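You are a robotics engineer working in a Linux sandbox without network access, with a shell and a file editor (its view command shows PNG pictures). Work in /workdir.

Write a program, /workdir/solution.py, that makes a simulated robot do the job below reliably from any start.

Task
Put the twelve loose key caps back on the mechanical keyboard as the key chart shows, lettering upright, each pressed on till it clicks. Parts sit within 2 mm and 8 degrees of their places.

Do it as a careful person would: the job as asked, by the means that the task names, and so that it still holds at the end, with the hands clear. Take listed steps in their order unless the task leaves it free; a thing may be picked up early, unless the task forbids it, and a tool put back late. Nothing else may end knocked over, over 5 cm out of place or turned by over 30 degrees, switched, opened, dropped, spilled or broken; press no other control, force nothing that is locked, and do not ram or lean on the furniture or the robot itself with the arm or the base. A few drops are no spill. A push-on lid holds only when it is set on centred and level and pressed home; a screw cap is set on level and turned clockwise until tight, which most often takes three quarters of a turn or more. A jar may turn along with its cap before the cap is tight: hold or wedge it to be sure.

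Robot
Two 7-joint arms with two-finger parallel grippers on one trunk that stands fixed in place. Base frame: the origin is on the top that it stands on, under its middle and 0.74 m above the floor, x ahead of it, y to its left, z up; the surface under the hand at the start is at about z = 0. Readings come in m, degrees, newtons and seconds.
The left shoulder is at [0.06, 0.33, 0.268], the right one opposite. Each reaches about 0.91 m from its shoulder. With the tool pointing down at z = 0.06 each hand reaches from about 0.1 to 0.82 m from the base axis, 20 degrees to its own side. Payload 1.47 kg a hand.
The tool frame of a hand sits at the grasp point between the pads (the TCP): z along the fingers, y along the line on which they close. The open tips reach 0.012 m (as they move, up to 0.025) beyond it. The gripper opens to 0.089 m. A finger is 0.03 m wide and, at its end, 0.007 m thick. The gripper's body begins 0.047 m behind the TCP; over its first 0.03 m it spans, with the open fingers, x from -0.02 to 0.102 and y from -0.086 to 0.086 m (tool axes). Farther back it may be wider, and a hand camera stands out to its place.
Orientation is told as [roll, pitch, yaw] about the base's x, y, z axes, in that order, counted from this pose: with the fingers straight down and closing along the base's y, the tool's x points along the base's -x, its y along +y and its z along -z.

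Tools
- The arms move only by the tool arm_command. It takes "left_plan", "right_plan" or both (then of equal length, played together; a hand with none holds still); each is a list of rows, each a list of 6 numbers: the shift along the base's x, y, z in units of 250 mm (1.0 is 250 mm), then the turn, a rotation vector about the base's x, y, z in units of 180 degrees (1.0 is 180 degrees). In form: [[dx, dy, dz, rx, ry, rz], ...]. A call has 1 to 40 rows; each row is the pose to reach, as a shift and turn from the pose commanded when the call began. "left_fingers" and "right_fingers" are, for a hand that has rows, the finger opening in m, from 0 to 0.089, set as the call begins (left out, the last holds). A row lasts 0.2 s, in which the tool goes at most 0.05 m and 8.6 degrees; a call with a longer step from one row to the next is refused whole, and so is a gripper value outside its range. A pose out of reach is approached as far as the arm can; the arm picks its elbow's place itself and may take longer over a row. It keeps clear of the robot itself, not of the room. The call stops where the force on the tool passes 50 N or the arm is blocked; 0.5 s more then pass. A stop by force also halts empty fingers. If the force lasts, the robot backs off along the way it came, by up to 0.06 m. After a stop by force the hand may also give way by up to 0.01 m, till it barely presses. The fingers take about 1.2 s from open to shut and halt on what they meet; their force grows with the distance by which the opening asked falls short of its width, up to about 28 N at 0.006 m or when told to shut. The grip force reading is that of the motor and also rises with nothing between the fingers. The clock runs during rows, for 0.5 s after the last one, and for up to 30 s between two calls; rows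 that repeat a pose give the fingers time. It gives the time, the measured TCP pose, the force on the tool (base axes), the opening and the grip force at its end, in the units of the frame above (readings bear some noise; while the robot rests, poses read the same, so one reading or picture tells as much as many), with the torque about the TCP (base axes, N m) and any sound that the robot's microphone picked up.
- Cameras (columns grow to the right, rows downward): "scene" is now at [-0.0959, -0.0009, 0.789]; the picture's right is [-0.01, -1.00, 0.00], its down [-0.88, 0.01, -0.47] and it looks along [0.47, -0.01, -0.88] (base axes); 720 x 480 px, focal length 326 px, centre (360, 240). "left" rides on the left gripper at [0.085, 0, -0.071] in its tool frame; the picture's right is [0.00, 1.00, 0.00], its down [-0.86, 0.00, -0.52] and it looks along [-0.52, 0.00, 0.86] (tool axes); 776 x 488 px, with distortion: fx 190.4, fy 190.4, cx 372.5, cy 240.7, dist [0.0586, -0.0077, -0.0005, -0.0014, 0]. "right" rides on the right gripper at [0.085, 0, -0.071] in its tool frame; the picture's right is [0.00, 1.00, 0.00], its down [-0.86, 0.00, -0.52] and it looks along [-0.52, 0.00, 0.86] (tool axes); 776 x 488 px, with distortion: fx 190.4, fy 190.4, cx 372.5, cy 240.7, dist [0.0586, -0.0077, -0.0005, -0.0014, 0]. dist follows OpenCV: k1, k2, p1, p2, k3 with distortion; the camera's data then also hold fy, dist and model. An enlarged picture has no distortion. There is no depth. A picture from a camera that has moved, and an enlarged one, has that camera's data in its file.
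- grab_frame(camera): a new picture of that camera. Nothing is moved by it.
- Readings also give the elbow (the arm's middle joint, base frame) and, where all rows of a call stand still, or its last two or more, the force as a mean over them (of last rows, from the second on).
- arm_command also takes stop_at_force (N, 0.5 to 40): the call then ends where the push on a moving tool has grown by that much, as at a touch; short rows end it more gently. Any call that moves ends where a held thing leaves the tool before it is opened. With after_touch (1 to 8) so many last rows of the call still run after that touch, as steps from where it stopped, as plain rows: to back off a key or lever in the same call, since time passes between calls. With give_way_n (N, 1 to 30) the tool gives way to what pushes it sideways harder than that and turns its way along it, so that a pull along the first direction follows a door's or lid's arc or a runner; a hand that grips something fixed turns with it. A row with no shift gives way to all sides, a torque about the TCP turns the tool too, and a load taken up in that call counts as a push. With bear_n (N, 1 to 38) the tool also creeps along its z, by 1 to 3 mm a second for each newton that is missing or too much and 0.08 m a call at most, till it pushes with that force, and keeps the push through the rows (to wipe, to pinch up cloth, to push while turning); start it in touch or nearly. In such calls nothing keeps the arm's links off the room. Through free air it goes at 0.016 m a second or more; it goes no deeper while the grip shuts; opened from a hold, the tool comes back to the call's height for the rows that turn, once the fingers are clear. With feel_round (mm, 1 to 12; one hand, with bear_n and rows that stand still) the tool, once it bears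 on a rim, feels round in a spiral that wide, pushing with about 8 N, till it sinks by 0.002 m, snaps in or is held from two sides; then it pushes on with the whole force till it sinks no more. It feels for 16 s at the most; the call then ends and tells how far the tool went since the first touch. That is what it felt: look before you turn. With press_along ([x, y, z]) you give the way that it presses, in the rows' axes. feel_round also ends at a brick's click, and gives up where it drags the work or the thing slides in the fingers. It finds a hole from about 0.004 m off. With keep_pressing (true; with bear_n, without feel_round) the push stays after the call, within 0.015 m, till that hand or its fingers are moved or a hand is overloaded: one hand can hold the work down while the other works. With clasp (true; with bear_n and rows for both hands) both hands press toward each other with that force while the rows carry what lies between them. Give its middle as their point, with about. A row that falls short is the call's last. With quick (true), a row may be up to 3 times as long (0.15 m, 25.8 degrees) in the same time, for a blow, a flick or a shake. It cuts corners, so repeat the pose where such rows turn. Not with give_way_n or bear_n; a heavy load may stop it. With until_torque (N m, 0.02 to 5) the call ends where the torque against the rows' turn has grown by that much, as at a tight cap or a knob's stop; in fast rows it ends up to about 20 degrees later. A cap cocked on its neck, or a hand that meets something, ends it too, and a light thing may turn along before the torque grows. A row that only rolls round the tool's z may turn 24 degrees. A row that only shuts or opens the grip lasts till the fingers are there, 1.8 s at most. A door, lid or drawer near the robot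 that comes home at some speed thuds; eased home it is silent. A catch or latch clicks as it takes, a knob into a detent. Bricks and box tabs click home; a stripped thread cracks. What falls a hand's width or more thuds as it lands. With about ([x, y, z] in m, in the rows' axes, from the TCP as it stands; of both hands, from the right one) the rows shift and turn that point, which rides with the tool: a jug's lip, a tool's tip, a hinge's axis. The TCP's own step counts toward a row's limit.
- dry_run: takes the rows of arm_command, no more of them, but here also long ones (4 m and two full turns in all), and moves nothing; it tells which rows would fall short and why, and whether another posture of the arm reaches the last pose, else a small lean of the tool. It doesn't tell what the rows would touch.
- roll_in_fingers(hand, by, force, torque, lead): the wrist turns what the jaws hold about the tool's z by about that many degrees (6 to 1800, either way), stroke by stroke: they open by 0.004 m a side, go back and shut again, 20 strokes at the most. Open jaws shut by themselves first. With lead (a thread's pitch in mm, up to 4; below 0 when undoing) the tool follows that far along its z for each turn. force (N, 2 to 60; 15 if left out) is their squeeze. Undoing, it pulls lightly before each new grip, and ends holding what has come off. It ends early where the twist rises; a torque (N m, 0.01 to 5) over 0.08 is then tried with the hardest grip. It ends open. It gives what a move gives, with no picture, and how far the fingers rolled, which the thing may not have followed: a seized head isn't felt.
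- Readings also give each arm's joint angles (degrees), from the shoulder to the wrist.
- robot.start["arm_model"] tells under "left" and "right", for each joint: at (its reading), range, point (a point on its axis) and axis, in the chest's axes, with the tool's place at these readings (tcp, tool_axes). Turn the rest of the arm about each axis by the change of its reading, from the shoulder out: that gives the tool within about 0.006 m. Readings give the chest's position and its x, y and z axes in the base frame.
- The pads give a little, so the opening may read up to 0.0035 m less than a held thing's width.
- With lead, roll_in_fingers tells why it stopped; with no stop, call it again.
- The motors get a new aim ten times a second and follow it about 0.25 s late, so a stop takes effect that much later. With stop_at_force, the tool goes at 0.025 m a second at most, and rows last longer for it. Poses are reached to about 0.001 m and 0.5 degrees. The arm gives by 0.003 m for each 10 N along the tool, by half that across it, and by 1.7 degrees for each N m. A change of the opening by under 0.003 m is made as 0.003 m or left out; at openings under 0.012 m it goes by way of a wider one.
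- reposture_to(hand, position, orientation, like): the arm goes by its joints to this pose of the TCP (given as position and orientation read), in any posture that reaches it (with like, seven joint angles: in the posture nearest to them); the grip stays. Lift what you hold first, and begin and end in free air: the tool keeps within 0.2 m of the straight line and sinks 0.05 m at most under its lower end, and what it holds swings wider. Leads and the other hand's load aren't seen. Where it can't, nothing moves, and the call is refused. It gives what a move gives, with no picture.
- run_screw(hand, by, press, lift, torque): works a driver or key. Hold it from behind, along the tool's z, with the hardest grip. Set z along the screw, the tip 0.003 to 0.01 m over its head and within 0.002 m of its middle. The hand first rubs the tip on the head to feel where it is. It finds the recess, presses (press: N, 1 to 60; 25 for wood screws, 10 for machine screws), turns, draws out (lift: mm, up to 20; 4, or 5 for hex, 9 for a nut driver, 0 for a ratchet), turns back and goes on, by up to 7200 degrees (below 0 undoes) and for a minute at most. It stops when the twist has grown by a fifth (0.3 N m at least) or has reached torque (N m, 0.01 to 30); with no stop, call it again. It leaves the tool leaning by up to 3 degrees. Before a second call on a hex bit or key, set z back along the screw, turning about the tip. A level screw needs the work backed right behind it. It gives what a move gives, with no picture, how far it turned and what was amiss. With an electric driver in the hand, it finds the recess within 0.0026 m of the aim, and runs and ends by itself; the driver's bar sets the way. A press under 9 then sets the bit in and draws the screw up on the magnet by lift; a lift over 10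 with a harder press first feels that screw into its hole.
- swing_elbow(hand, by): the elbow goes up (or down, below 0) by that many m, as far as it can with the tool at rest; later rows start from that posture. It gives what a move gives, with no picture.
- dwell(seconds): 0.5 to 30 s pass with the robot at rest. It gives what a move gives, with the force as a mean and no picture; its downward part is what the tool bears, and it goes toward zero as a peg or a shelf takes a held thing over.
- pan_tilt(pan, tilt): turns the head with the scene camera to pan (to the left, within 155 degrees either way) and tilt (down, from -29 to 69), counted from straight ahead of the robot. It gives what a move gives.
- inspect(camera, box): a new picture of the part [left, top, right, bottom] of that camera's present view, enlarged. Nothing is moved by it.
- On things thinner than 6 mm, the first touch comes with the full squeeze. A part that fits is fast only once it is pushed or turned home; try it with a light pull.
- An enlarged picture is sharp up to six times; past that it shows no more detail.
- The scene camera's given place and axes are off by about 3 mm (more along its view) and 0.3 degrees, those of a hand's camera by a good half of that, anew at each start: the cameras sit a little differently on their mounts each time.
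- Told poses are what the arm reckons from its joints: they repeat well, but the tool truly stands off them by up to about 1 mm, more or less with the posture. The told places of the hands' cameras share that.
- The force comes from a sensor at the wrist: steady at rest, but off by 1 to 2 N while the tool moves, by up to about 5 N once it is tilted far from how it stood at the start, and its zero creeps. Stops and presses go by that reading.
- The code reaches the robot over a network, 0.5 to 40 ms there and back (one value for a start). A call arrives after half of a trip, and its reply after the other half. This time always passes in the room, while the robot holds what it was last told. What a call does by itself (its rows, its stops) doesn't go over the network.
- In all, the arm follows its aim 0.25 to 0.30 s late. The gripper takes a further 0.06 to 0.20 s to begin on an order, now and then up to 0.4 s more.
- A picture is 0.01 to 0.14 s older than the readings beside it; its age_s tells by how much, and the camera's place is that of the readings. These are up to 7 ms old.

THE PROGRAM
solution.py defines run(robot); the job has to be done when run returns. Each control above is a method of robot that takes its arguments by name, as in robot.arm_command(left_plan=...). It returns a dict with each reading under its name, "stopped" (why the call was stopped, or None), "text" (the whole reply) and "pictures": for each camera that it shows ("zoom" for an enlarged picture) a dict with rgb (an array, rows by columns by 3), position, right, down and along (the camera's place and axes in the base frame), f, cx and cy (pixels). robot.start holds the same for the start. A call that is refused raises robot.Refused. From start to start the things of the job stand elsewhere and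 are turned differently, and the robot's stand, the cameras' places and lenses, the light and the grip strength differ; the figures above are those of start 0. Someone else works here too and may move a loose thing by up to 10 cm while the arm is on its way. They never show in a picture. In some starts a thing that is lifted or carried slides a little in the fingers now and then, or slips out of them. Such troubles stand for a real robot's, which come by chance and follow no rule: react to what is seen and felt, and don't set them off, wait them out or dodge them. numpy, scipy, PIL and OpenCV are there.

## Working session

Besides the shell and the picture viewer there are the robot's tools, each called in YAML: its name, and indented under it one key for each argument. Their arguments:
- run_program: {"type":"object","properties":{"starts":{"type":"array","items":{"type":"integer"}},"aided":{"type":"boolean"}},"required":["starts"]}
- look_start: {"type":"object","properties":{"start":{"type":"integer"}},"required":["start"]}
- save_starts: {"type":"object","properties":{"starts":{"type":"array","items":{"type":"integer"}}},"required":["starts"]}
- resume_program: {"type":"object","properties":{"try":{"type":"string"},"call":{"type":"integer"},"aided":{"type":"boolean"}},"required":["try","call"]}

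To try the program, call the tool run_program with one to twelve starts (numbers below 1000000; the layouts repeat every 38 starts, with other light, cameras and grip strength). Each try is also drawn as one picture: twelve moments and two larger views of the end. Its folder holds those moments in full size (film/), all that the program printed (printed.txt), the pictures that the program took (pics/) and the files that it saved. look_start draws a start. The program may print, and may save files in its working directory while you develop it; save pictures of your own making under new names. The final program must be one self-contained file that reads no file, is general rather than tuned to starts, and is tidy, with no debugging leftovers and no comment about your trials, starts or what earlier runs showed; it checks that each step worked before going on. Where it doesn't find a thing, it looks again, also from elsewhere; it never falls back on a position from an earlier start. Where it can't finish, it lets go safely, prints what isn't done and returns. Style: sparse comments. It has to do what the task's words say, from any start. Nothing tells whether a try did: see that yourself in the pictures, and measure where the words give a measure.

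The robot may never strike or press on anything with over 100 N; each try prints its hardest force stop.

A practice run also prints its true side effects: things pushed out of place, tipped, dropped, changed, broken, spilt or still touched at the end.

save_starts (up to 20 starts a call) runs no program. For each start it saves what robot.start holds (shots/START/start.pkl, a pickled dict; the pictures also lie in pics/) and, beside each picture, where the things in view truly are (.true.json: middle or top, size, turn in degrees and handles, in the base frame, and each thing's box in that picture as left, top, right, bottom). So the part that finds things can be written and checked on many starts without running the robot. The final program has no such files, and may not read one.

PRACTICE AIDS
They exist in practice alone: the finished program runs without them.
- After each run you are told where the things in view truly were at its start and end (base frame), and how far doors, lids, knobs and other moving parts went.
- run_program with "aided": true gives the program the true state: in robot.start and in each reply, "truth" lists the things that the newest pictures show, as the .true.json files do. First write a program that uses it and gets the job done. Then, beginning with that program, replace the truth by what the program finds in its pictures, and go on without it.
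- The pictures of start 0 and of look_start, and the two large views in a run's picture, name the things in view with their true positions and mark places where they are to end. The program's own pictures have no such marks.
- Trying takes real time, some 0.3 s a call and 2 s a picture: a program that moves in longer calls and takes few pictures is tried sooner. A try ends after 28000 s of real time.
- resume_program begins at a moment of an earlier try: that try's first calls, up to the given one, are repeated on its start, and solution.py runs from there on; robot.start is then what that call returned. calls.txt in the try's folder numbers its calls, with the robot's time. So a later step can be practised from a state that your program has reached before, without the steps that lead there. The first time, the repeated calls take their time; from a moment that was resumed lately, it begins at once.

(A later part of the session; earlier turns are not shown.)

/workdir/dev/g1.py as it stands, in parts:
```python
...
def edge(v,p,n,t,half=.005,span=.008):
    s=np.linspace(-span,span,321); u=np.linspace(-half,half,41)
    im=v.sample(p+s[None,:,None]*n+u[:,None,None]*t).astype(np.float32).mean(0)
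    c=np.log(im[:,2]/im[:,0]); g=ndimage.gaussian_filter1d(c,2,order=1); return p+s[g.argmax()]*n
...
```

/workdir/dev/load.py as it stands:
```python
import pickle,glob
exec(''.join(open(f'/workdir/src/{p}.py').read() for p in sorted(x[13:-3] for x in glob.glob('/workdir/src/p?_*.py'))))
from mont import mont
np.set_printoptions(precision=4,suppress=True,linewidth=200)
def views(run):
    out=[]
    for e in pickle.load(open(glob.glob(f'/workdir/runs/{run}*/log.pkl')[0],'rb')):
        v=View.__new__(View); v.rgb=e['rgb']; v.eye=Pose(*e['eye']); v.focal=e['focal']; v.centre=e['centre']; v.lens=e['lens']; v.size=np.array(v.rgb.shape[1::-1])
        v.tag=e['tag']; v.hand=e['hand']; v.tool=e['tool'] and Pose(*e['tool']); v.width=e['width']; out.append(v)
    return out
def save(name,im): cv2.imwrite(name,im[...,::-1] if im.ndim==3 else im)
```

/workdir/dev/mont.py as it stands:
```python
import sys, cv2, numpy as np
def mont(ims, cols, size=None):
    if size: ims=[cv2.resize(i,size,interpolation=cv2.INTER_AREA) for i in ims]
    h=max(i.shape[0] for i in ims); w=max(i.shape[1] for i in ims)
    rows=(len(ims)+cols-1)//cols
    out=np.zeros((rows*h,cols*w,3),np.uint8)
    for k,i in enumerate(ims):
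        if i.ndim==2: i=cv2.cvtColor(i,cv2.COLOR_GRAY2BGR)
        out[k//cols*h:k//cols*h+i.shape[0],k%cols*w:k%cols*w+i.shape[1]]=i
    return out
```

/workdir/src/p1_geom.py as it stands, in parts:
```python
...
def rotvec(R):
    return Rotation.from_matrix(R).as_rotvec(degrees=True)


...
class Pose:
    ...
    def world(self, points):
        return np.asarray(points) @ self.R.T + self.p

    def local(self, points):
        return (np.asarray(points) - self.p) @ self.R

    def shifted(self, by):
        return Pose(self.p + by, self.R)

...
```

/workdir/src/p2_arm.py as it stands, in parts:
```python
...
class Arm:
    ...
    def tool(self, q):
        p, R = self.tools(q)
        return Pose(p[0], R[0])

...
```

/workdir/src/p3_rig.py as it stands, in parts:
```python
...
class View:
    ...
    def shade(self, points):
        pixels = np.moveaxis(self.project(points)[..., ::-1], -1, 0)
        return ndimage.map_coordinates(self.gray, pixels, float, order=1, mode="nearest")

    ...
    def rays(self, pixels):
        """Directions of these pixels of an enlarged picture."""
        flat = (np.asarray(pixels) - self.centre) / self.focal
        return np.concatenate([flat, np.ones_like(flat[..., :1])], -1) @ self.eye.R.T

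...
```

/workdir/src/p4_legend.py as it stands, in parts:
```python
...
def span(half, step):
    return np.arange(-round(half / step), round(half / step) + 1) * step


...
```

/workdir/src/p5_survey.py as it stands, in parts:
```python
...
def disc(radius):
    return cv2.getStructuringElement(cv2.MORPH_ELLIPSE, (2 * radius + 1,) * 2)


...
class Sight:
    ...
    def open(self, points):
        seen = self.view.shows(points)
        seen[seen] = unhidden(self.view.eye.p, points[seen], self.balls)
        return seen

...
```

View /workdir/dev/a.png

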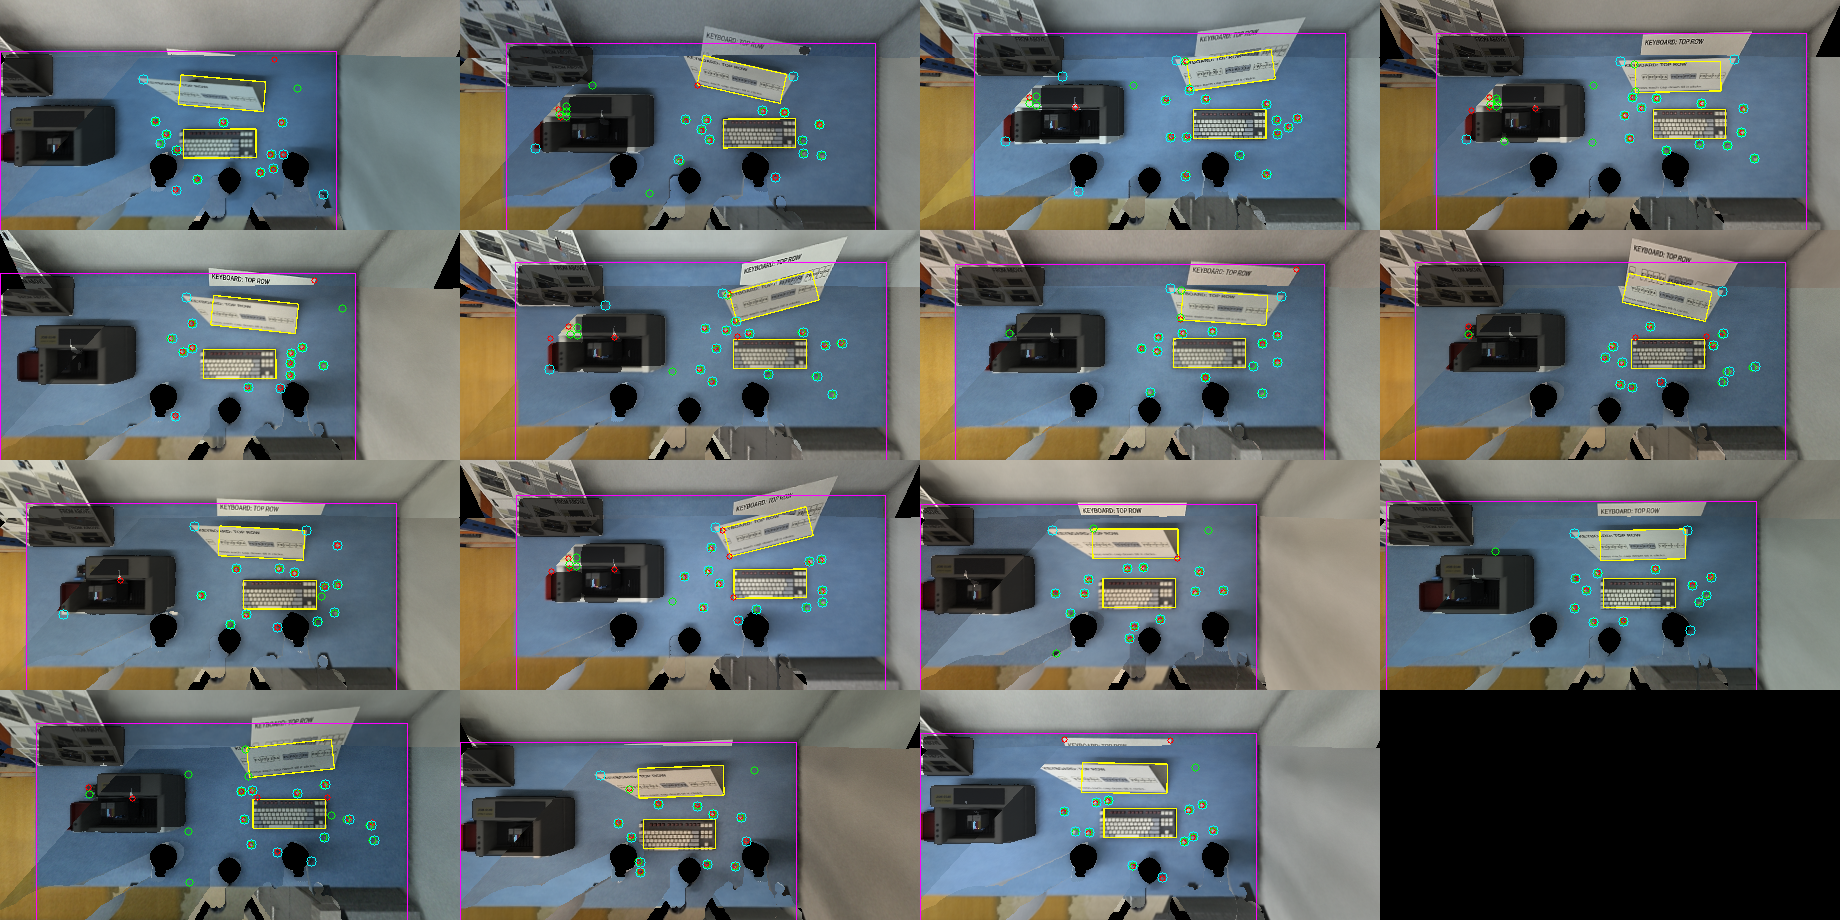

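```bash
cd /workdir/dev; cat > f1.py <<'EOF'
exec(open('load.py').read())
V=views('012')
for tag,off in((('pre',0),[-1.5,0,-2.8]),(('pre',3),[-3.5,.75,2.3])):
    v=[v for v in V if v.tag==tag][0]; v.eye=v.eye.shifted(v.tool.R@off*1e-3)
    m=(cv2.GaussianBlur(v.gray,(0,0),1)<70).astype(np.uint8); m=cv2.morphologyEx(m,cv2.MORPH_OPEN,disc(2))
    cs,_=cv2.findContours(m,cv2.RETR_EXTERNAL,cv2.CHAIN_APPROX_NONE)
    for c in sorted(cs,key=len)[-2:]:
        p=cv2.approxPolyDP(c,2.5,True)[:,0].astype(float); e=v.tool.local(v.eye.p); r=v.rays(p)@v.tool.R
        A=e+r*((.015-e[0])/r[:,:1]); B=e+r*((.0245-e[2])/r[:,2:])
        for q,a,b in zip(p,A,B): print(q,((np.abs(a)-[0,v.width/2,0])*[1,1,np.sign(a[2])]*1e3).round(1),((b*[1,np.sign(b[1]),1]-[0,v.width/2,0])*1e3).round(1))
        print()
EOF
python3 f1.py
```

```text
[537. 271.] [15.  -0.1 22. ] [13.2  0.3 24.5]
[523. 438.] [15.  -3.8 -1.9] [-10.9   0.1  24.5]
[525. 486.] [15.  -4.1 -7.3] [-18.8   0.8  24.5]
[717. 486.] [15.  11.4 -7.4] [-18.8  23.9  24.5]
[684. 382.] [15.  11.4  5.1] [-2.3 17.9 24.5]
[678. 376.] [15.  11.1  5.9] [-1.4 17.1 24.5]
[639. 376.] [15.   7.5  5.9] [-1.4 12.7 24.5]
[636. 373.] [15.   7.3  6.3] [-1.  12.3 24.5]
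[605. 259.] [15.   7.3 24.1] [14.7  7.4 24.5]
[557. 257.] [15.   2.3 24.5] [15.   2.3 24.5]
[551. 270.] [15.   1.4 22.2] [13.3  1.8 24.5]

[267. 271.] [15.  -0.2 22.1] [13.2  0.2 24.5]
[253. 270.] [15.   1.3 22.3] [13.4  1.7 24.5]
[246. 256.] [15.   2.3 24.8] [15.2  2.3 24.5]
[196. 259.] [15.   7.5 24.3] [14.8  7.6 24.5]
[165. 376.] [15.   7.5  6. ] [-1.3 12.6 24.5]
[120. 378.] [15.  11.6  5.7] [-1.6 17.7 24.5]
[ 86. 486.] [15.  11.6 -7.3] [-18.7  24.   24.5]
[280. 486.] [15.  -4.1 -7.3] [-18.7   0.6  24.5]
[281. 439.] [15.  -3.7 -2. ] [-11.    0.   24.5]

[232. 281.] [15.  -0.2 23. ] [13.9  0.1 24.5]
[218. 281.] [15.   1.2 23. ] [13.9  1.5 24.5]
[215. 269.] [15.   1.8 25. ] [15.4  1.7 24.5]
[208. 265.] [15.   2.6 25.7] [15.9  2.3 24.5]
[159. 268.] [15.   7.5 25.2] [15.5  7.3 24.5]
[123. 389.] [15.   7.6  7.2] [-0.5 12.8 24.5]
[ 83. 391.] [15.  11.1  6.9] [-0.8 17.2 24.5]
[ 74. 399.] [15.  11.6  5.9] [-1.9 18.3 24.5]
[ 46. 486.] [15.  11.5 -4.1] [-15.1  23.3  24.5]
[250. 486.] [15.  -4.7 -4.2] [-15.2   0.   24.5]
[237. 302.] [15.  -1.  19.6] [11.2 -0.2 24.5]

[529. 194.] [15.   3.4 39.1] [24.2  1.2 24.5]
[514. 181.] [15.   2.  41.9] [25.7 -0.3 24.5]
[505. 183.] [15.   0.9 41.5] [25.5 -1.2 24.5]
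[505. 177.] [15.   1.  42.8] [26.2 -1.2 24.5]
[500. 173.] [15.   0.6 43.7] [26.6 -1.7 24.5]
[503. 168.] [15.   1.  44.8] [27.2 -1.5 24.5]
[500. 158.] [15.   0.9 47.1] [28.3 -1.8 24.5]
[507. 145.] [15.   2.  50.2] [29.7 -1.2 24.5]
[505. 142.] [15.   1.8 50.9] [30.  -1.4 24.5]
[502. 147.] [15.   1.3 49.7] [29.5 -1.7 24.5]
[500. 143.] [15.   1.2 50.7] [29.9 -1.9 24.5]
[511. 131.] [15.   2.8 53.6] [31.2 -0.9 24.5]
[516. 131.] [15.   3.4 53.6] [31.2 -0.5 24.5]
[518. 120.] [15.   3.9 56.4] [32.4 -0.4 24.5]
[510. 114.] [15.   3.1 58. ] [33.  -1.1 24.5]
[494. 111.] [15.   1.1 58.8] [33.3 -2.6 24.5]
[503. 101.] [15.   2.5 61.5] [34.3 -1.9 24.5]
[495.  97.] [15.   1.6 62.7] [34.8 -2.6 24.5]
[491.  98.] [15.   1.  62.4] [34.7 -3.  24.5]
[491. 110.] [15.   0.8 59.1] [33.4 -2.9 24.5]
[495. 112.] [15.   1.2 58.5] [33.2 -2.5 24.5]
[484. 112.] [15.  -0.2 58.5] [33.2 -3.6 24.5]
[489. 103.] [15.   0.7 61. ] [34.1 -3.1 24.5]
[482. 104.] [15.  -0.3 60.7] [34.  -3.8 24.5]
[479.  98.] [15.  -0.5 62.4] [34.7 -4.1 24.5]
[484.  95.] [15.   0.2 63.2] [35.  -3.6 24.5]
[482.  90.] [15.   0.  64.6] [35.5 -3.8 24.5]
[488.  94.] [15.   0.7 63.5] [35.1 -3.3 24.5]
[503.  92.] [15.   2.7 64.1] [35.3 -1.9 24.5]
[500.  85.] [15.   2.5 66.1] [36.  -2.2 24.5]
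[490.  91.] [15.   1.1 64.4] [35.4 -3.1 24.5]
[486.  86.] [15.   0.7 65.8] [35.9 -3.5 24.5]
[488.  82.] [15.  1. 67.] [36.3 -3.3 24.5]
[498.  81.] [15.   2.4 67.3] [36.4 -2.4 24.5]
[494.  73.] [15.   2.  69.7] [37.2 -2.8 24.5]
[502.  67.] [15.   3.3 71.5] [37.8 -2.1 24.5]
[479.  61.] [15.   0.3 73.4] [38.4 -4.2 24.5]
[478.  71.] [15.  -0.1 70.3] [37.4 -4.3 24.5]
[460.  70.] [15.  -2.5 70.6] [37.5 -5.9 24.5]
[456.  63.] [15.  -2.9 72.8] [38.2 -6.3 24.5]
[449.  65.] [15.  -3.9 72.1] [38.  -6.9 24.5]
[449.  70.] [15.  -4.  70.6] [37.5 -6.9 24.5]
[444.  67.] [15.  -4.6 71.5] [37.8 -7.4 24.5]
[446.  62.] [15.  -4.3 73.1] [38.3 -7.2 24.5]
[440.  62.] [15.  -5.1 73.1] [38.3 -7.7 24.5]
[437.  56.] [15.  -5.4 75. ] [38.9 -8.  24.5]
[421.  59.] [15.  -7.7 74. ] [38.6 -9.5 24.5]
[422.  50.] [15.  -7.4 76.9] [39.5 -9.4 24.5]
[416.  52.] [15.  -8.3 76.3] [39.3 -9.9 24.5]
[420.  57.] [15.  -7.8 74.7] [38.8 -9.6 24.5]
[417.  58.] [15.  -8.2 74.3] [38.7 -9.8 24.5]
[410.  49.] [15.  -9.1 77.3] [ 39.6 -10.5  24.5]
[402.  53.] [ 15.  -10.2  76. ] [ 39.2 -11.2  24.5]
[398.  47.] [ 15.  -10.8  77.9] [ 39.8 -11.5  24.5]
[391.  50.] [ 15.  -11.8  76.9] [ 39.5 -12.2  24.5]
[386.  46.] [ 15.  -12.5  78.3] [ 39.9 -12.6  24.5]
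[383.  51.] [ 15.  -12.9  76.6] [ 39.4 -12.9  24.5]
[392.  56.] [ 15.  -11.6  75. ] [ 38.9 -12.1  24.5]
[390.  63.] [ 15.  -11.9  72.8] [ 38.2 -12.3  24.5]
[381.  59.] [ 15.  -13.2  74. ] [ 38.6 -13.1  24.5]
[384.  67.] [ 15.  -12.8  71.5] [ 37.8 -12.8  24.5]
[372.  74.] [ 15.  -13.7  69.4] [ 37.1 -13.9  24.5]
[366.  73.] [ 15.  -12.9  69.7] [ 37.2 -13.7  24.5]
[362.  77.] [ 15.  -12.4  68.5] [ 36.8 -13.3  24.5]
[363.  83.] [ 15.  -12.6  66.7] [ 36.2 -13.4  24.5]
[357.  86.] [ 15.  -11.8  65.8] [ 35.9 -12.8  24.5]
[350.  84.] [ 15.  -10.9  66.4] [ 36.1 -12.2  24.5]
[340.  92.] [15.  -9.6 64.1] [ 35.3 -11.3  24.5]
[323.  95.] [15.  -7.4 63.3] [35.  -9.7 24.5]
[316. 102.] [15.  -6.6 61.3] [34.3 -9.1 24.5]
[316. 107.] [15.  -6.7 59.9] [33.7 -9.  24.5]
[308. 107.] [15.  -5.7 59.9] [33.7 -8.3 24.5]
[307. 116.] [15.  -5.7 57.5] [32.8 -8.2 24.5]
[301. 113.] [15.  -4.9 58.3] [33.1 -7.6 24.5]
[292. 120.] [15.  -3.9 56.5] [32.4 -6.8 24.5]
[287. 114.] [15.  -3.1 58.1] [33.  -6.3 24.5]
[280. 120.] [15.  -2.4 56.5] [32.4 -5.7 24.5]
[267. 120.] [15.  -0.8 56.5] [32.4 -4.4 24.5]
[252. 114.] [15.   1.3 58.1] [33.  -3.1 24.5]
[249. 121.] [15.   1.5 56.2] [32.3 -2.8 24.5]
[246. 114.] [15.   2.  58.1] [33.  -2.5 24.5]
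[235. 112.] [15.   3.5 58.6] [33.2 -1.5 24.5]
[226. 119.] [15.   4.4 56.8] [32.5 -0.7 24.5]
[218. 112.] [15.   5.6 58.6] [33.2  0.  24.5]
[201. 114.] [15.   7.7 58.1] [33.   1.6 24.5]
[196. 109.] [15.   8.5 59.4] [33.5  2.  24.5]
[192. 112.] [15.   8.9 58.6] [33.2  2.4 24.5]
[194. 117.] [15.   8.5 57.3] [32.7  2.3 24.5]
[169. 117.] [15.  11.6 57.3] [32.7  4.6 24.5]
[161. 125.] [15.  12.2 55.2] [31.9  5.4 24.5]
[155. 122.] [15.  13.1 56. ] [32.2  6.  24.5]
[158. 118.] [15.  12.9 57. ] [32.6  5.6 24.5]
[153. 114.] [15.  13.7 58.1] [33.   6.1 24.5]
[136. 125.] [15.  15.3 55.2] [31.9  7.8 24.5]
[128. 124.] [15.  16.4 55.5] [32.   8.5 24.5]
[134. 130.] [15.  15.3 54. ] [31.3  8.  24.5]
[134. 135.] [15.  15.1 52.7] [30.8  8.1 24.5]
[128. 140.] [15.  15.6 51.5] [30.3  8.7 24.5]
[132. 153.] [15.  14.5 48.3] [28.9  8.5 24.5]
[124. 154.] [15.  15.4 48.1] [28.7  9.2 24.5]
[124. 158.] [15.  15.3 47.2] [28.3  9.3 24.5]
[131. 157.] [15.  14.5 47.4] [28.4  8.6 24.5]
[132. 153.] [15.  14.5 48.3] [28.9  8.5 24.5]
[136. 158.] [15.  13.8 47.2] [28.3  8.2 24.5]
[131. 161.] [15.  14.3 46.5] [28.   8.7 24.5]
[134. 168.] [15.  13.7 44.9] [27.2  8.5 24.5]
[130. 176.] [15.  13.8 43.1] [26.3  9.  24.5]
[134. 187.] [15.  12.9 40.7] [25.1  8.7 24.5]
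[127. 191.] [15.  13.5 39.9] [24.6  9.4 24.5]
[132. 195.] [15.  12.8 39. ] [24.2  9.  24.5]
[127. 201.] [15.  13.1 37.8] [23.5  9.6 24.5]
[132. 198.] [15.  12.7 38.4] [23.8  9.1 24.5]
[139. 201.] [15.  11.8 37.8] [23.5  8.4 24.5]
[145. 196.] [15.  11.3 38.8] [24.   7.8 24.5]
[151. 203.] [15.  10.4 37.4] [23.2  7.3 24.5]
[145. 207.] [15.  10.9 36.6] [22.8  7.9 24.5]
[150. 213.] [15.  10.1 35.4] [22.1  7.5 24.5]
[153. 207.] [15.  10.  36.6] [22.8  7.1 24.5]
[161. 204.] [15.   9.2 37.2] [23.1  6.3 24.5]
[169. 209.] [15.   8.2 36.1] [22.6  5.6 24.5]
[169. 214.] [15.   8.  35.2] [22.   5.7 24.5]
[180. 209.] [15.   7.  36.1] [22.6  4.5 24.5]
[182. 213.] [15.   6.7 35.3] [22.1  4.4 24.5]
[190. 214.] [15.   5.8 35.1] [22.   3.6 24.5]
[194. 221.] [15.   5.1 33.8] [21.2  3.3 24.5]
[203. 217.] [15.   4.3 34.6] [21.6  2.4 24.5]
[215. 226.] [15.   2.8 32.8] [20.6  1.3 24.5]
[218. 234.] [15.   2.2 31.3] [19.6  1.1 24.5]
[233. 240.] [15.   0.5 30.2] [18.9 -0.4 24.5]
[235. 245.] [15.   0.2 29.2] [18.3 -0.5 24.5]
[260. 245.] [15.  -2.4 29.2] [18.3 -3.  24.5]
[264. 253.] [15.  -2.9 27.8] [17.3 -3.3 24.5]
[267. 250.] [15.  -3.2 28.3] [17.7 -3.7 24.5]
[282. 257.] [15.  -4.8 27.1] [16.8 -5.1 24.5]
[287. 255.] [15.  -5.3 27.4] [17.1 -5.6 24.5]
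[288. 270.] [15.  -5.6 24.8] [15.2 -5.6 24.5]
[302. 268.] [15.  -7.  25.2] [15.5 -7.1 24.5]
[300. 276.] [15.  -6.9 23.8] [14.5 -6.8 24.5]
[303. 282.] [15.  -7.2 22.8] [13.7 -7.1 24.5]
[309. 277.] [15.  -7.8 23.6] [14.4 -7.7 24.5]
[317. 278.] [15.  -8.6 23.5] [14.2 -8.5 24.5]
[308. 156.] [15.  -6.4 47.6] [28.5 -8.1 24.5]
[313. 146.] [15.  -6.8 50. ] [29.6 -8.6 24.5]
[355. 144.] [ 15.  -11.8  50.4] [ 29.8 -12.6  24.5]
[369. 149.] [ 15.  -13.5  49.2] [ 29.3 -13.9  24.5]
[373. 146.] [ 15. -14.  50.] [ 29.6 -13.8  24.5]
[372. 152.] [ 15.  -13.9  48.5] [ 28.9 -13.9  24.5]
[376. 154.] [ 15.  -13.7  48.1] [ 28.7 -13.6  24.5]
[386. 147.] [ 15.  -12.5  49.7] [ 29.5 -12.6  24.5]
[401. 152.] [ 15.  -10.8  48.5] [ 28.9 -11.2  24.5]
[402. 144.] [ 15.  -10.6  50.4] [ 29.8 -11.1  24.5]
[408. 147.] [15.  -9.9 49.7] [ 29.5 -10.5  24.5]
[415. 144.] [15.  -9.1 50.4] [29.8 -9.9 24.5]
[420. 147.] [15.  -8.5 49.7] [29.5 -9.4 24.5]
[446. 145.] [15.  -5.3 50.2] [29.7 -7.  24.5]
[449. 150.] [15. -5. 49.] [29.1 -6.7 24.5]
[447. 251.] [15.  -6.3 28.1] [17.5 -6.5 24.5]
[437. 291.] [15.  -7.6 21.3] [12.6 -7.4 24.5]
[439. 296.] [15.  -7.4 20.5] [11.9 -7.2 24.5]
[423. 300.] [15.  -9.  19.9] [11.4 -8.8 24.5]
[416. 298.] [15.  -9.7 20.2] [11.7 -9.5 24.5]
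[413. 302.] [ 15.  -10.   19.5] [11.2 -9.8 24.5]
[409. 298.] [ 15.  -10.4  20.2] [ 11.7 -10.3  24.5]
[398. 297.] [ 15.  -11.4  20.3] [ 11.8 -11.4  24.5]
[395. 306.] [ 15.  -11.8  18.9] [ 10.7 -11.7  24.5]
[390. 308.] [ 15.  -12.2  18.6] [ 10.4 -12.2  24.5]
[387. 298.] [ 15.  -12.5  20.2] [ 11.7 -12.5  24.5]
[329. 297.] [15.  -9.9 20.3] [11.8 -9.7 24.5]
[327. 300.] [15.  -9.8 19.9] [11.4 -9.5 24.5]
[333. 305.] [ 15.  -10.4  19.1] [ 10.8 -10.1  24.5]
[342. 301.] [ 15.  -11.2  19.7] [ 11.3 -11.   24.5]
[348. 307.] [ 15.  -11.8  18.8] [ 10.5 -11.6  24.5]
[344. 310.] [ 15.  -11.4  18.3] [ 10.2 -11.2  24.5]
[345. 315.] [ 15.  -11.6  17.5] [  9.5 -11.3  24.5]
[352. 312.] [ 15.  -12.2  18. ] [  9.9 -12.   24.5]
[354. 321.] [ 15.  -12.4  16.6] [  8.7 -12.2  24.5]
[359. 321.] [ 15.  -12.9  16.6] [  8.7 -12.7  24.5]
[361. 315.] [ 15.  -13.1  17.5] [  9.5 -12.9  24.5]
[366. 325.] [ 15.  -13.6  16. ] [  8.2 -13.4  24.5]
[374. 320.] [ 15.  -13.8  16.8] [  8.9 -13.8  24.5]
[373. 313.] [ 15.  -13.9  17.8] [  9.8 -13.9  24.5]
[379. 314.] [ 15.  -13.3  17.7] [  9.6 -13.3  24.5]
[370. 306.] [ 15.  -13.9  18.9] [ 10.7 -13.9  24.5]
[372. 302.] [ 15.  -14.   19.5] [ 11.2 -14.   24.5]
[380. 302.] [ 15.  -13.2  19.5] [ 11.2 -13.2  24.5]
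[382. 311.] [ 15.  -13.   18.1] [ 10.  -13.   24.5]
[395. 318.] [ 15.  -11.8  17.1] [  9.1 -11.7  24.5]
[398. 315.] [ 15.  -11.5  17.5] [  9.5 -11.4  24.5]
[395. 310.] [ 15.  -11.8  18.3] [ 10.2 -11.7  24.5]
[399. 306.] [ 15.  -11.4  18.9] [ 10.7 -11.3  24.5]
[410. 311.] [ 15.  -10.3  18.1] [ 10.  -10.1  24.5]
[414. 306.] [15.  -9.9 18.9] [10.7 -9.7 24.5]
[423. 310.] [15.  -9.1 18.3] [10.1 -8.8 24.5]
[434. 304.] [15.  -8.  19.2] [10.9 -7.7 24.5]
[443. 304.] [15.  -7.1 19.2] [10.9 -6.8 24.5]
[441. 299.] [15.  -7.3 20. ] [11.6 -7.  24.5]
[447. 292.] [15.  -6.6 21.1] [12.5 -6.4 24.5]
[445. 288.] [15.  -6.8 21.8] [13.  -6.6 24.5]
[453. 281.] [15.  -5.9 22.9] [13.8 -5.8 24.5]
[458. 283.] [15.  -5.5 22.6] [13.6 -5.3 24.5]
[459. 277.] [15.  -5.3 23.6] [14.3 -5.2 24.5]
[476. 266.] [15.  -3.5 25.5] [15.7 -3.6 24.5]
[476. 260.] [15.  -3.4 26.5] [16.4 -3.6 24.5]
[480. 266.] [15.  -3.1 25.5] [15.7 -3.2 24.5]
[489. 258.] [15.  -2.  26.9] [16.7 -2.3 24.5]
[491. 264.] [15.  -1.9 25.8] [15.9 -2.1 24.5]
[501. 260.] [15.  -0.9 26.5] [16.4 -1.1 24.5]
[506. 266.] [15.  -0.4 25.5] [15.7 -0.6 24.5]
[512. 263.] [15.   0.2 26. ] [16.1  0.  24.5]
[508. 256.] [15.  -0.1 27.2] [16.9 -0.4 24.5]
[514. 254.] [15.   0.6 27.6] [17.2  0.2 24.5]
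[513. 247.] [15.   0.6 28.8] [18.   0.  24.5]
[520. 242.] [15.   1.4 29.7] [18.6  0.7 24.5]
[518. 233.] [15.   1.4 31.4] [19.7  0.4 24.5]
[506. 231.] [15.   0.1 31.8] [19.9 -0.8 24.5]
[504. 227.] [15.   0.  32.6] [20.4 -1.  24.5]
[513. 221.] [15.   1.1 33.7] [21.1 -0.2 24.5]
[510. 213.] [15.   0.9 35.3] [22.  -0.5 24.5]
[523. 210.] [15.   2.4 35.9] [22.4  0.7 24.5]
[521. 206.] [15.   2.2 36.7] [22.9  0.5 24.5]
[526. 205.] [15.   2.8 36.9] [23.   1.  24.5]
```

```bash
cd /workdir; cat > src/p6_close.py <<'EOF'


# ---------------------------------------------------------------- close looks with a hand's camera

# Outline of a finger in mm, y from its pad: end, end, outward.
FINGER_EDGES = [
    ((15, 3, 24.8), (15, 6.6, 24.8), (0, 0, 1.5)),
    ((15, 7.5, 23), (15, 7.5, 8), (0, 1, 0)),
    ((15, 8.2, 6.2), (15, 10.4, 6.2), (0, 0, 1.5)),
    ((15, 11.5, 4), (15, 11.5, -3), (0, 1, 0)),
    ((11, 0, 24.5), (-7, 0, 24.5), (0, -1, 0)),
]


def finger_outline(width):
    """Points on both fingers' edges and their outward directions, in the tool's axes."""
    points = np.concatenate([np.linspace(a, b, 8) for a, b, _ in FINGER_EDGES]) / 1000 + [0, width / 2, 0]
    outward = np.repeat([edge[2] for edge in FINGER_EDGES], 8, 0)
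    return np.r_[points, points * [1, -1, 1]], np.r_[outward, outward * [1, -1, 1]]


def camera_error(view, tool, width):
    """How far the camera stands from its told place, in its own axes, by the fingers in its picture."""
    points, outward = finger_outline(width)
    points, outward, error = tool.world(points), outward @ tool.R.T, np.zeros(3)
    for reach, step, gap in ((0.008, 0.0008, 0.0007), (0.001, 0.0002, 0.0002), (0.0002, 0.00005, 0.00012)):
        errors = error + np.array(list(itertools.product(span(reach, step), repeat=3)))
        seen = points - errors[:, None]
        outside, inside = view.shade(seen + gap * outward), view.shade(seen - gap * outward)
        contrast = (outside - inside) / (view.shade(points - error - 0.001 * outward).mean() + 10)
        best = np.tanh(contrast * (3 if gap > 0.0005 else 0.3)).sum(1).argmax()
        error = errors[best]
    return error @ view.eye.R, (contrast[best] > 0.08).mean()
EOF
cd dev; cat > f2.py <<'EOF'
exec(open('load.py').read())
import os,time
E=[]
for d in sorted(glob.glob('../runs/01[34]_*')):
    V=views(os.path.basename(d)+'/../'+os.path.basename(d))
    for v in V[-2:]:
        t=time.time(); e,q=camera_error(v,v.tool,v.width); e=v.eye.R@e@v.tool.R*1e3; E.append(e); m=v.tool.local(v.eye.p)*1e3
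        print(d[-7:],v.hand,e.round(1),round(q,2),(m+e).round(1),round(time.time()-t,2))
print(np.mean(E,0),np.std(E,0))
for v in views('012'):
    if v.tag[0]=='pre':
        e,q=camera_error(v,v.tool,v.width); print(v.hand,(v.eye.R@e@v.tool.R*1e3).round(2),round(q,2))
EOF
python3 f2.py
```

```text
_start0 left [-0.7  1.   1.4] 0.9 [ 84.1   0.8 -69.3] 0.24
_start0 right [-1.  -1.6 -0.1] 0.98 [ 85.2  -0.5 -71.2] 0.17
start21 left [ 1.5 -0.1 -0.2] 0.72 [ 86.2   0.4 -70.7] 0.16
start21 right [-0.6  1.7  1.2] 0.89 [ 86.9   2.1 -70.4] 0.16
_start3 left [0.1 1.  2.2] 0.91 [ 85.4   0.9 -68.7] 0.18
_start3 right [3.9 2.  2.8] 0.84 [ 86.6   1.8 -68.4] 0.17
start11 left [ 2.2  0.7 -2.3] 0.7 [ 87.    0.6 -73.1] 0.16
start11 right [-0.2  2.2  5.2] 0.79 [ 85.7   2.  -66.8] 0.16
start12 left [-0.7  2.7  0.8] 0.86 [ 84.5   2.4 -69.7] 0.16
start12 right [ 1.3 -1.3 -2.5] 0.99 [ 86.7   0.8 -73.8] 0.16
start17 left [ 2.1 -1.1 -3.6] 0.8 [ 87.1  -0.9 -74.1] 0.17
start17 right [ 2.5 -0.3 -0.2] 0.99 [ 86.9   1.4 -71.1] 0.16
start22 left [-0.5  0.3  2.1] 0.91 [ 84.4   0.1 -68.5] 0.23
start22 right [ 0.8 -0.2 -2. ] 0.8 [ 87.1   1.2 -72.9] 0.18
start26 left [ 3.3  0.8 -0.4] 0.72 [ 88.1   0.5 -71. ] 0.17
start26 right [-2.2 -1.3  1.2] 0.55 [ 84.5  -1.3 -69.9] 0.17
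start27 left [ 2.  -0.4 -1.4] 0.72 [ 86.7  -0.1 -72. ] 0.17
start27 right [-1.7 -0.2  0.2] 0.94 [ 84.9  -1.3 -70.8] 0.17
start30 left [ 1.5 -0.6  1. ] 0.94 [ 86.8  -0.6 -69.3] 0.16
start30 right [0.8 2.1 0.6] 0.94 [ 86.3   0.5 -71.2] 0.17
start33 left [-0.8 -0.4 -0.7] 0.98 [ 84.3  -0.2 -71.2] 0.15
start33 right [ 1.6 -0.1  1.2] 0.82 [ 84.9  -0.5 -70.1] 0.16
start34 left [-0.9 -0.3  0.2] 1.0 [ 84.2  -0.  -70.5] 0.16
start34 right [-0.   0.3  4.4] 0.76 [ 84.2  -1.4 -66.4] 0.16
start35 left [ 0.4  1.3 -1.2] 0.68 [ 86.    0.8 -71.9] 0.16
start35 right [-0.4 -3.2  4.2] 0.85 [ 84.1  -0.6 -67.1] 0.19
_start5 left [ 1.6  0.3 -2. ] 1.0 [ 86.9   0.1 -72.9] 0.16
_start5 right [ 4.1 -2.1 -0.4] 0.61 [ 87.8  -0.8 -71.8] 0.16
_start8 left [ 0.1 -1.   3.3] 0.9 [ 84.7  -1.  -67.2] 0.15
_start8 right [-2.2 -2.6 -0.4] 0.76 [ 85.5  -2.7 -71.5] 0.16
[ 0.5926 -0.0145  0.4849] [1.6459 1.3916 2.0972]
left [-1.45 -0.02 -2.6 ] 1.0
left [-1.2  -0.18 -2.45] 1.0
right [-2.59 -0.58  2.71] 1.0
right [-4.18  0.53  2.76] 1.0
right [-3.11 -0.69  2.8 ] 1.0
right [-0.65  1.46  2.65] 1.0
right [-3.1  -0.6   2.87] 0.88
right [ 4.86  5.3  -0.81] 0.01
right [-0.69  0.85  2.55] 1.0
right [-0.78  0.13  2.4 ] 0.88
right [-2.99 -0.75  2.8 ] 0.99
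right [-1.57 -0.83  2.4 ] 0.99
```

```bash
cd /workdir/dev; cat > f3.py <<'EOF'
exec(open('load.py').read())
for v in views('012'):
    if v.tag[0] in('pre','hover'):
        e,q=camera_error(v,v.tool,v.width); w=v.eye.R@e*1e3; m=v.tool.local(v.eye.p)*1e3
        print(v.hand,v.tag,'yaw',round(v.tool.yaw),'told',m.round(2),'err',(w@v.tool.R).round(2),'sum',(m+w@v.tool.R).round(2),round(q,2),'rot',rotvec(v.tool.R.T@v.eye.R).round(2))
EOF
python3 f3.py
```

```text
left ('pre', 0) yaw -87 told [ 86.07  -0.2  -70.1 ] err [-1.45 -0.02 -2.6 ] sum [ 84.62  -0.23 -72.7 ] 1.0 rot [-24.42 -24.42  87.69]
left ('pre', 1) yaw -111 told [ 85.89  -0.06 -70.3 ] err [-1.2  -0.18 -2.45] sum [ 84.69  -0.24 -72.75] 1.0 rot [-24.43 -24.42  87.63]
right ('pre', 2) yaw -61 told [ 85.11   1.64 -71.25] err [-2.59 -0.58  2.71] sum [ 82.53   1.07 -68.55] 1.0 rot [-24.4  -24.43  87.61]
right ('pre', 3) yaw -116 told [ 86.64   0.43 -71.25] err [-4.18  0.53  2.76] sum [ 82.46   0.96 -68.49] 1.0 rot [-24.45 -24.37  87.62]
right ('pre', 4) yaw -65 told [ 85.58   1.76 -71.19] err [-3.11 -0.69  2.8 ] sum [ 82.47   1.07 -68.4 ] 1.0 rot [-24.44 -24.44  87.64]
right ('pre', 5) yaw 56 told [ 83.09  -0.27 -71.2 ] err [-0.65  1.46  2.65] sum [ 82.44   1.19 -68.55] 1.0 rot [-24.33 -24.45  87.64]
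right ('pre', 6) yaw -72 told [ 85.62   1.64 -71.25] err [-3.1  -0.6   2.87] sum [ 82.52   1.04 -68.38] 0.88 rot [-24.47 -24.44  87.61]
right ('pre', 7) yaw -66 told [ 85.67   1.68 -71.15] err [ 4.86  5.3  -0.81] sum [ 90.53   6.97 -71.96] 0.01 rot [-24.46 -24.51  87.58]
right ('pre', 8) yaw 42 told [ 83.1    0.23 -71.25] err [-0.69  0.85  2.55] sum [ 82.41   1.09 -68.69] 1.0 rot [-24.31 -24.4   87.6 ]
right ('pre', 9) yaw 12 told [ 83.21   0.98 -71.04] err [-0.78  0.13  2.4 ] sum [ 82.42   1.12 -68.63] 0.88 rot [-24.35 -24.43  87.63]
right ('pre', 10) yaw -59 told [ 85.46   1.77 -71.2 ] err [-2.99 -0.75  2.8 ] sum [ 82.46   1.02 -68.4 ] 0.99 rot [-24.43 -24.42  87.64]
right ('pre', 11) yaw -24 told [ 84.25   1.92 -71.  ] err [-1.57 -0.83  2.4 ] sum [ 82.68   1.09 -68.6 ] 0.99 rot [-24.45 -24.48  87.61]
left ('hover', 0, 1) yaw 90 told [ 86.16  -0.1  -70.  ] err [-1.56 -0.15 -2.99] sum [ 84.6   -0.25 -73.  ] 0.79 rot [-24.32 -24.36  87.58]
left ('hover', 180, 1) yaw -90 told [ 85.8   -0.52 -70.  ] err [-1.    0.2  -2.85] sum [ 84.8   -0.33 -72.85] 0.81 rot [-24.48 -24.4   87.6 ]
left ('hover', 180, 10) yaw -90 told [ 86.08  -0.2  -69.95] err [-4.69  0.    6.66] sum [ 81.39  -0.2  -63.29] 0.1 rot [-24.43 -24.42  87.61]
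right ('hover', 0, 1) yaw 90 told [ 83.8   -1.77 -70.9 ] err [-1.35  2.86  2.2 ] sum [ 82.45   1.09 -68.7 ] 0.71 rot [-24.35 -24.37  87.61]
right ('hover', 0, 10) yaw 90 told [ 83.71  -1.51 -71.1 ] err [-0.31  2.35  1.2 ] sum [ 83.4    0.84 -69.9 ] 0.55 rot [-24.32 -24.33  87.66]
right ('hover', 180, 1) yaw -90 told [ 86.35   1.55 -71.21] err [-3.49 -0.45  2.21] sum [ 82.86   1.1  -68.99] 0.74 rot [-24.47 -24.41  87.67]
right ('hover', 180, 10) yaw -90 told [ 86.55   1.32 -71.  ] err [-3.21 -0.05  1.59] sum [ 83.34   1.27 -69.41] 0.7 rot [-24.49 -24.48  87.6 ]
```

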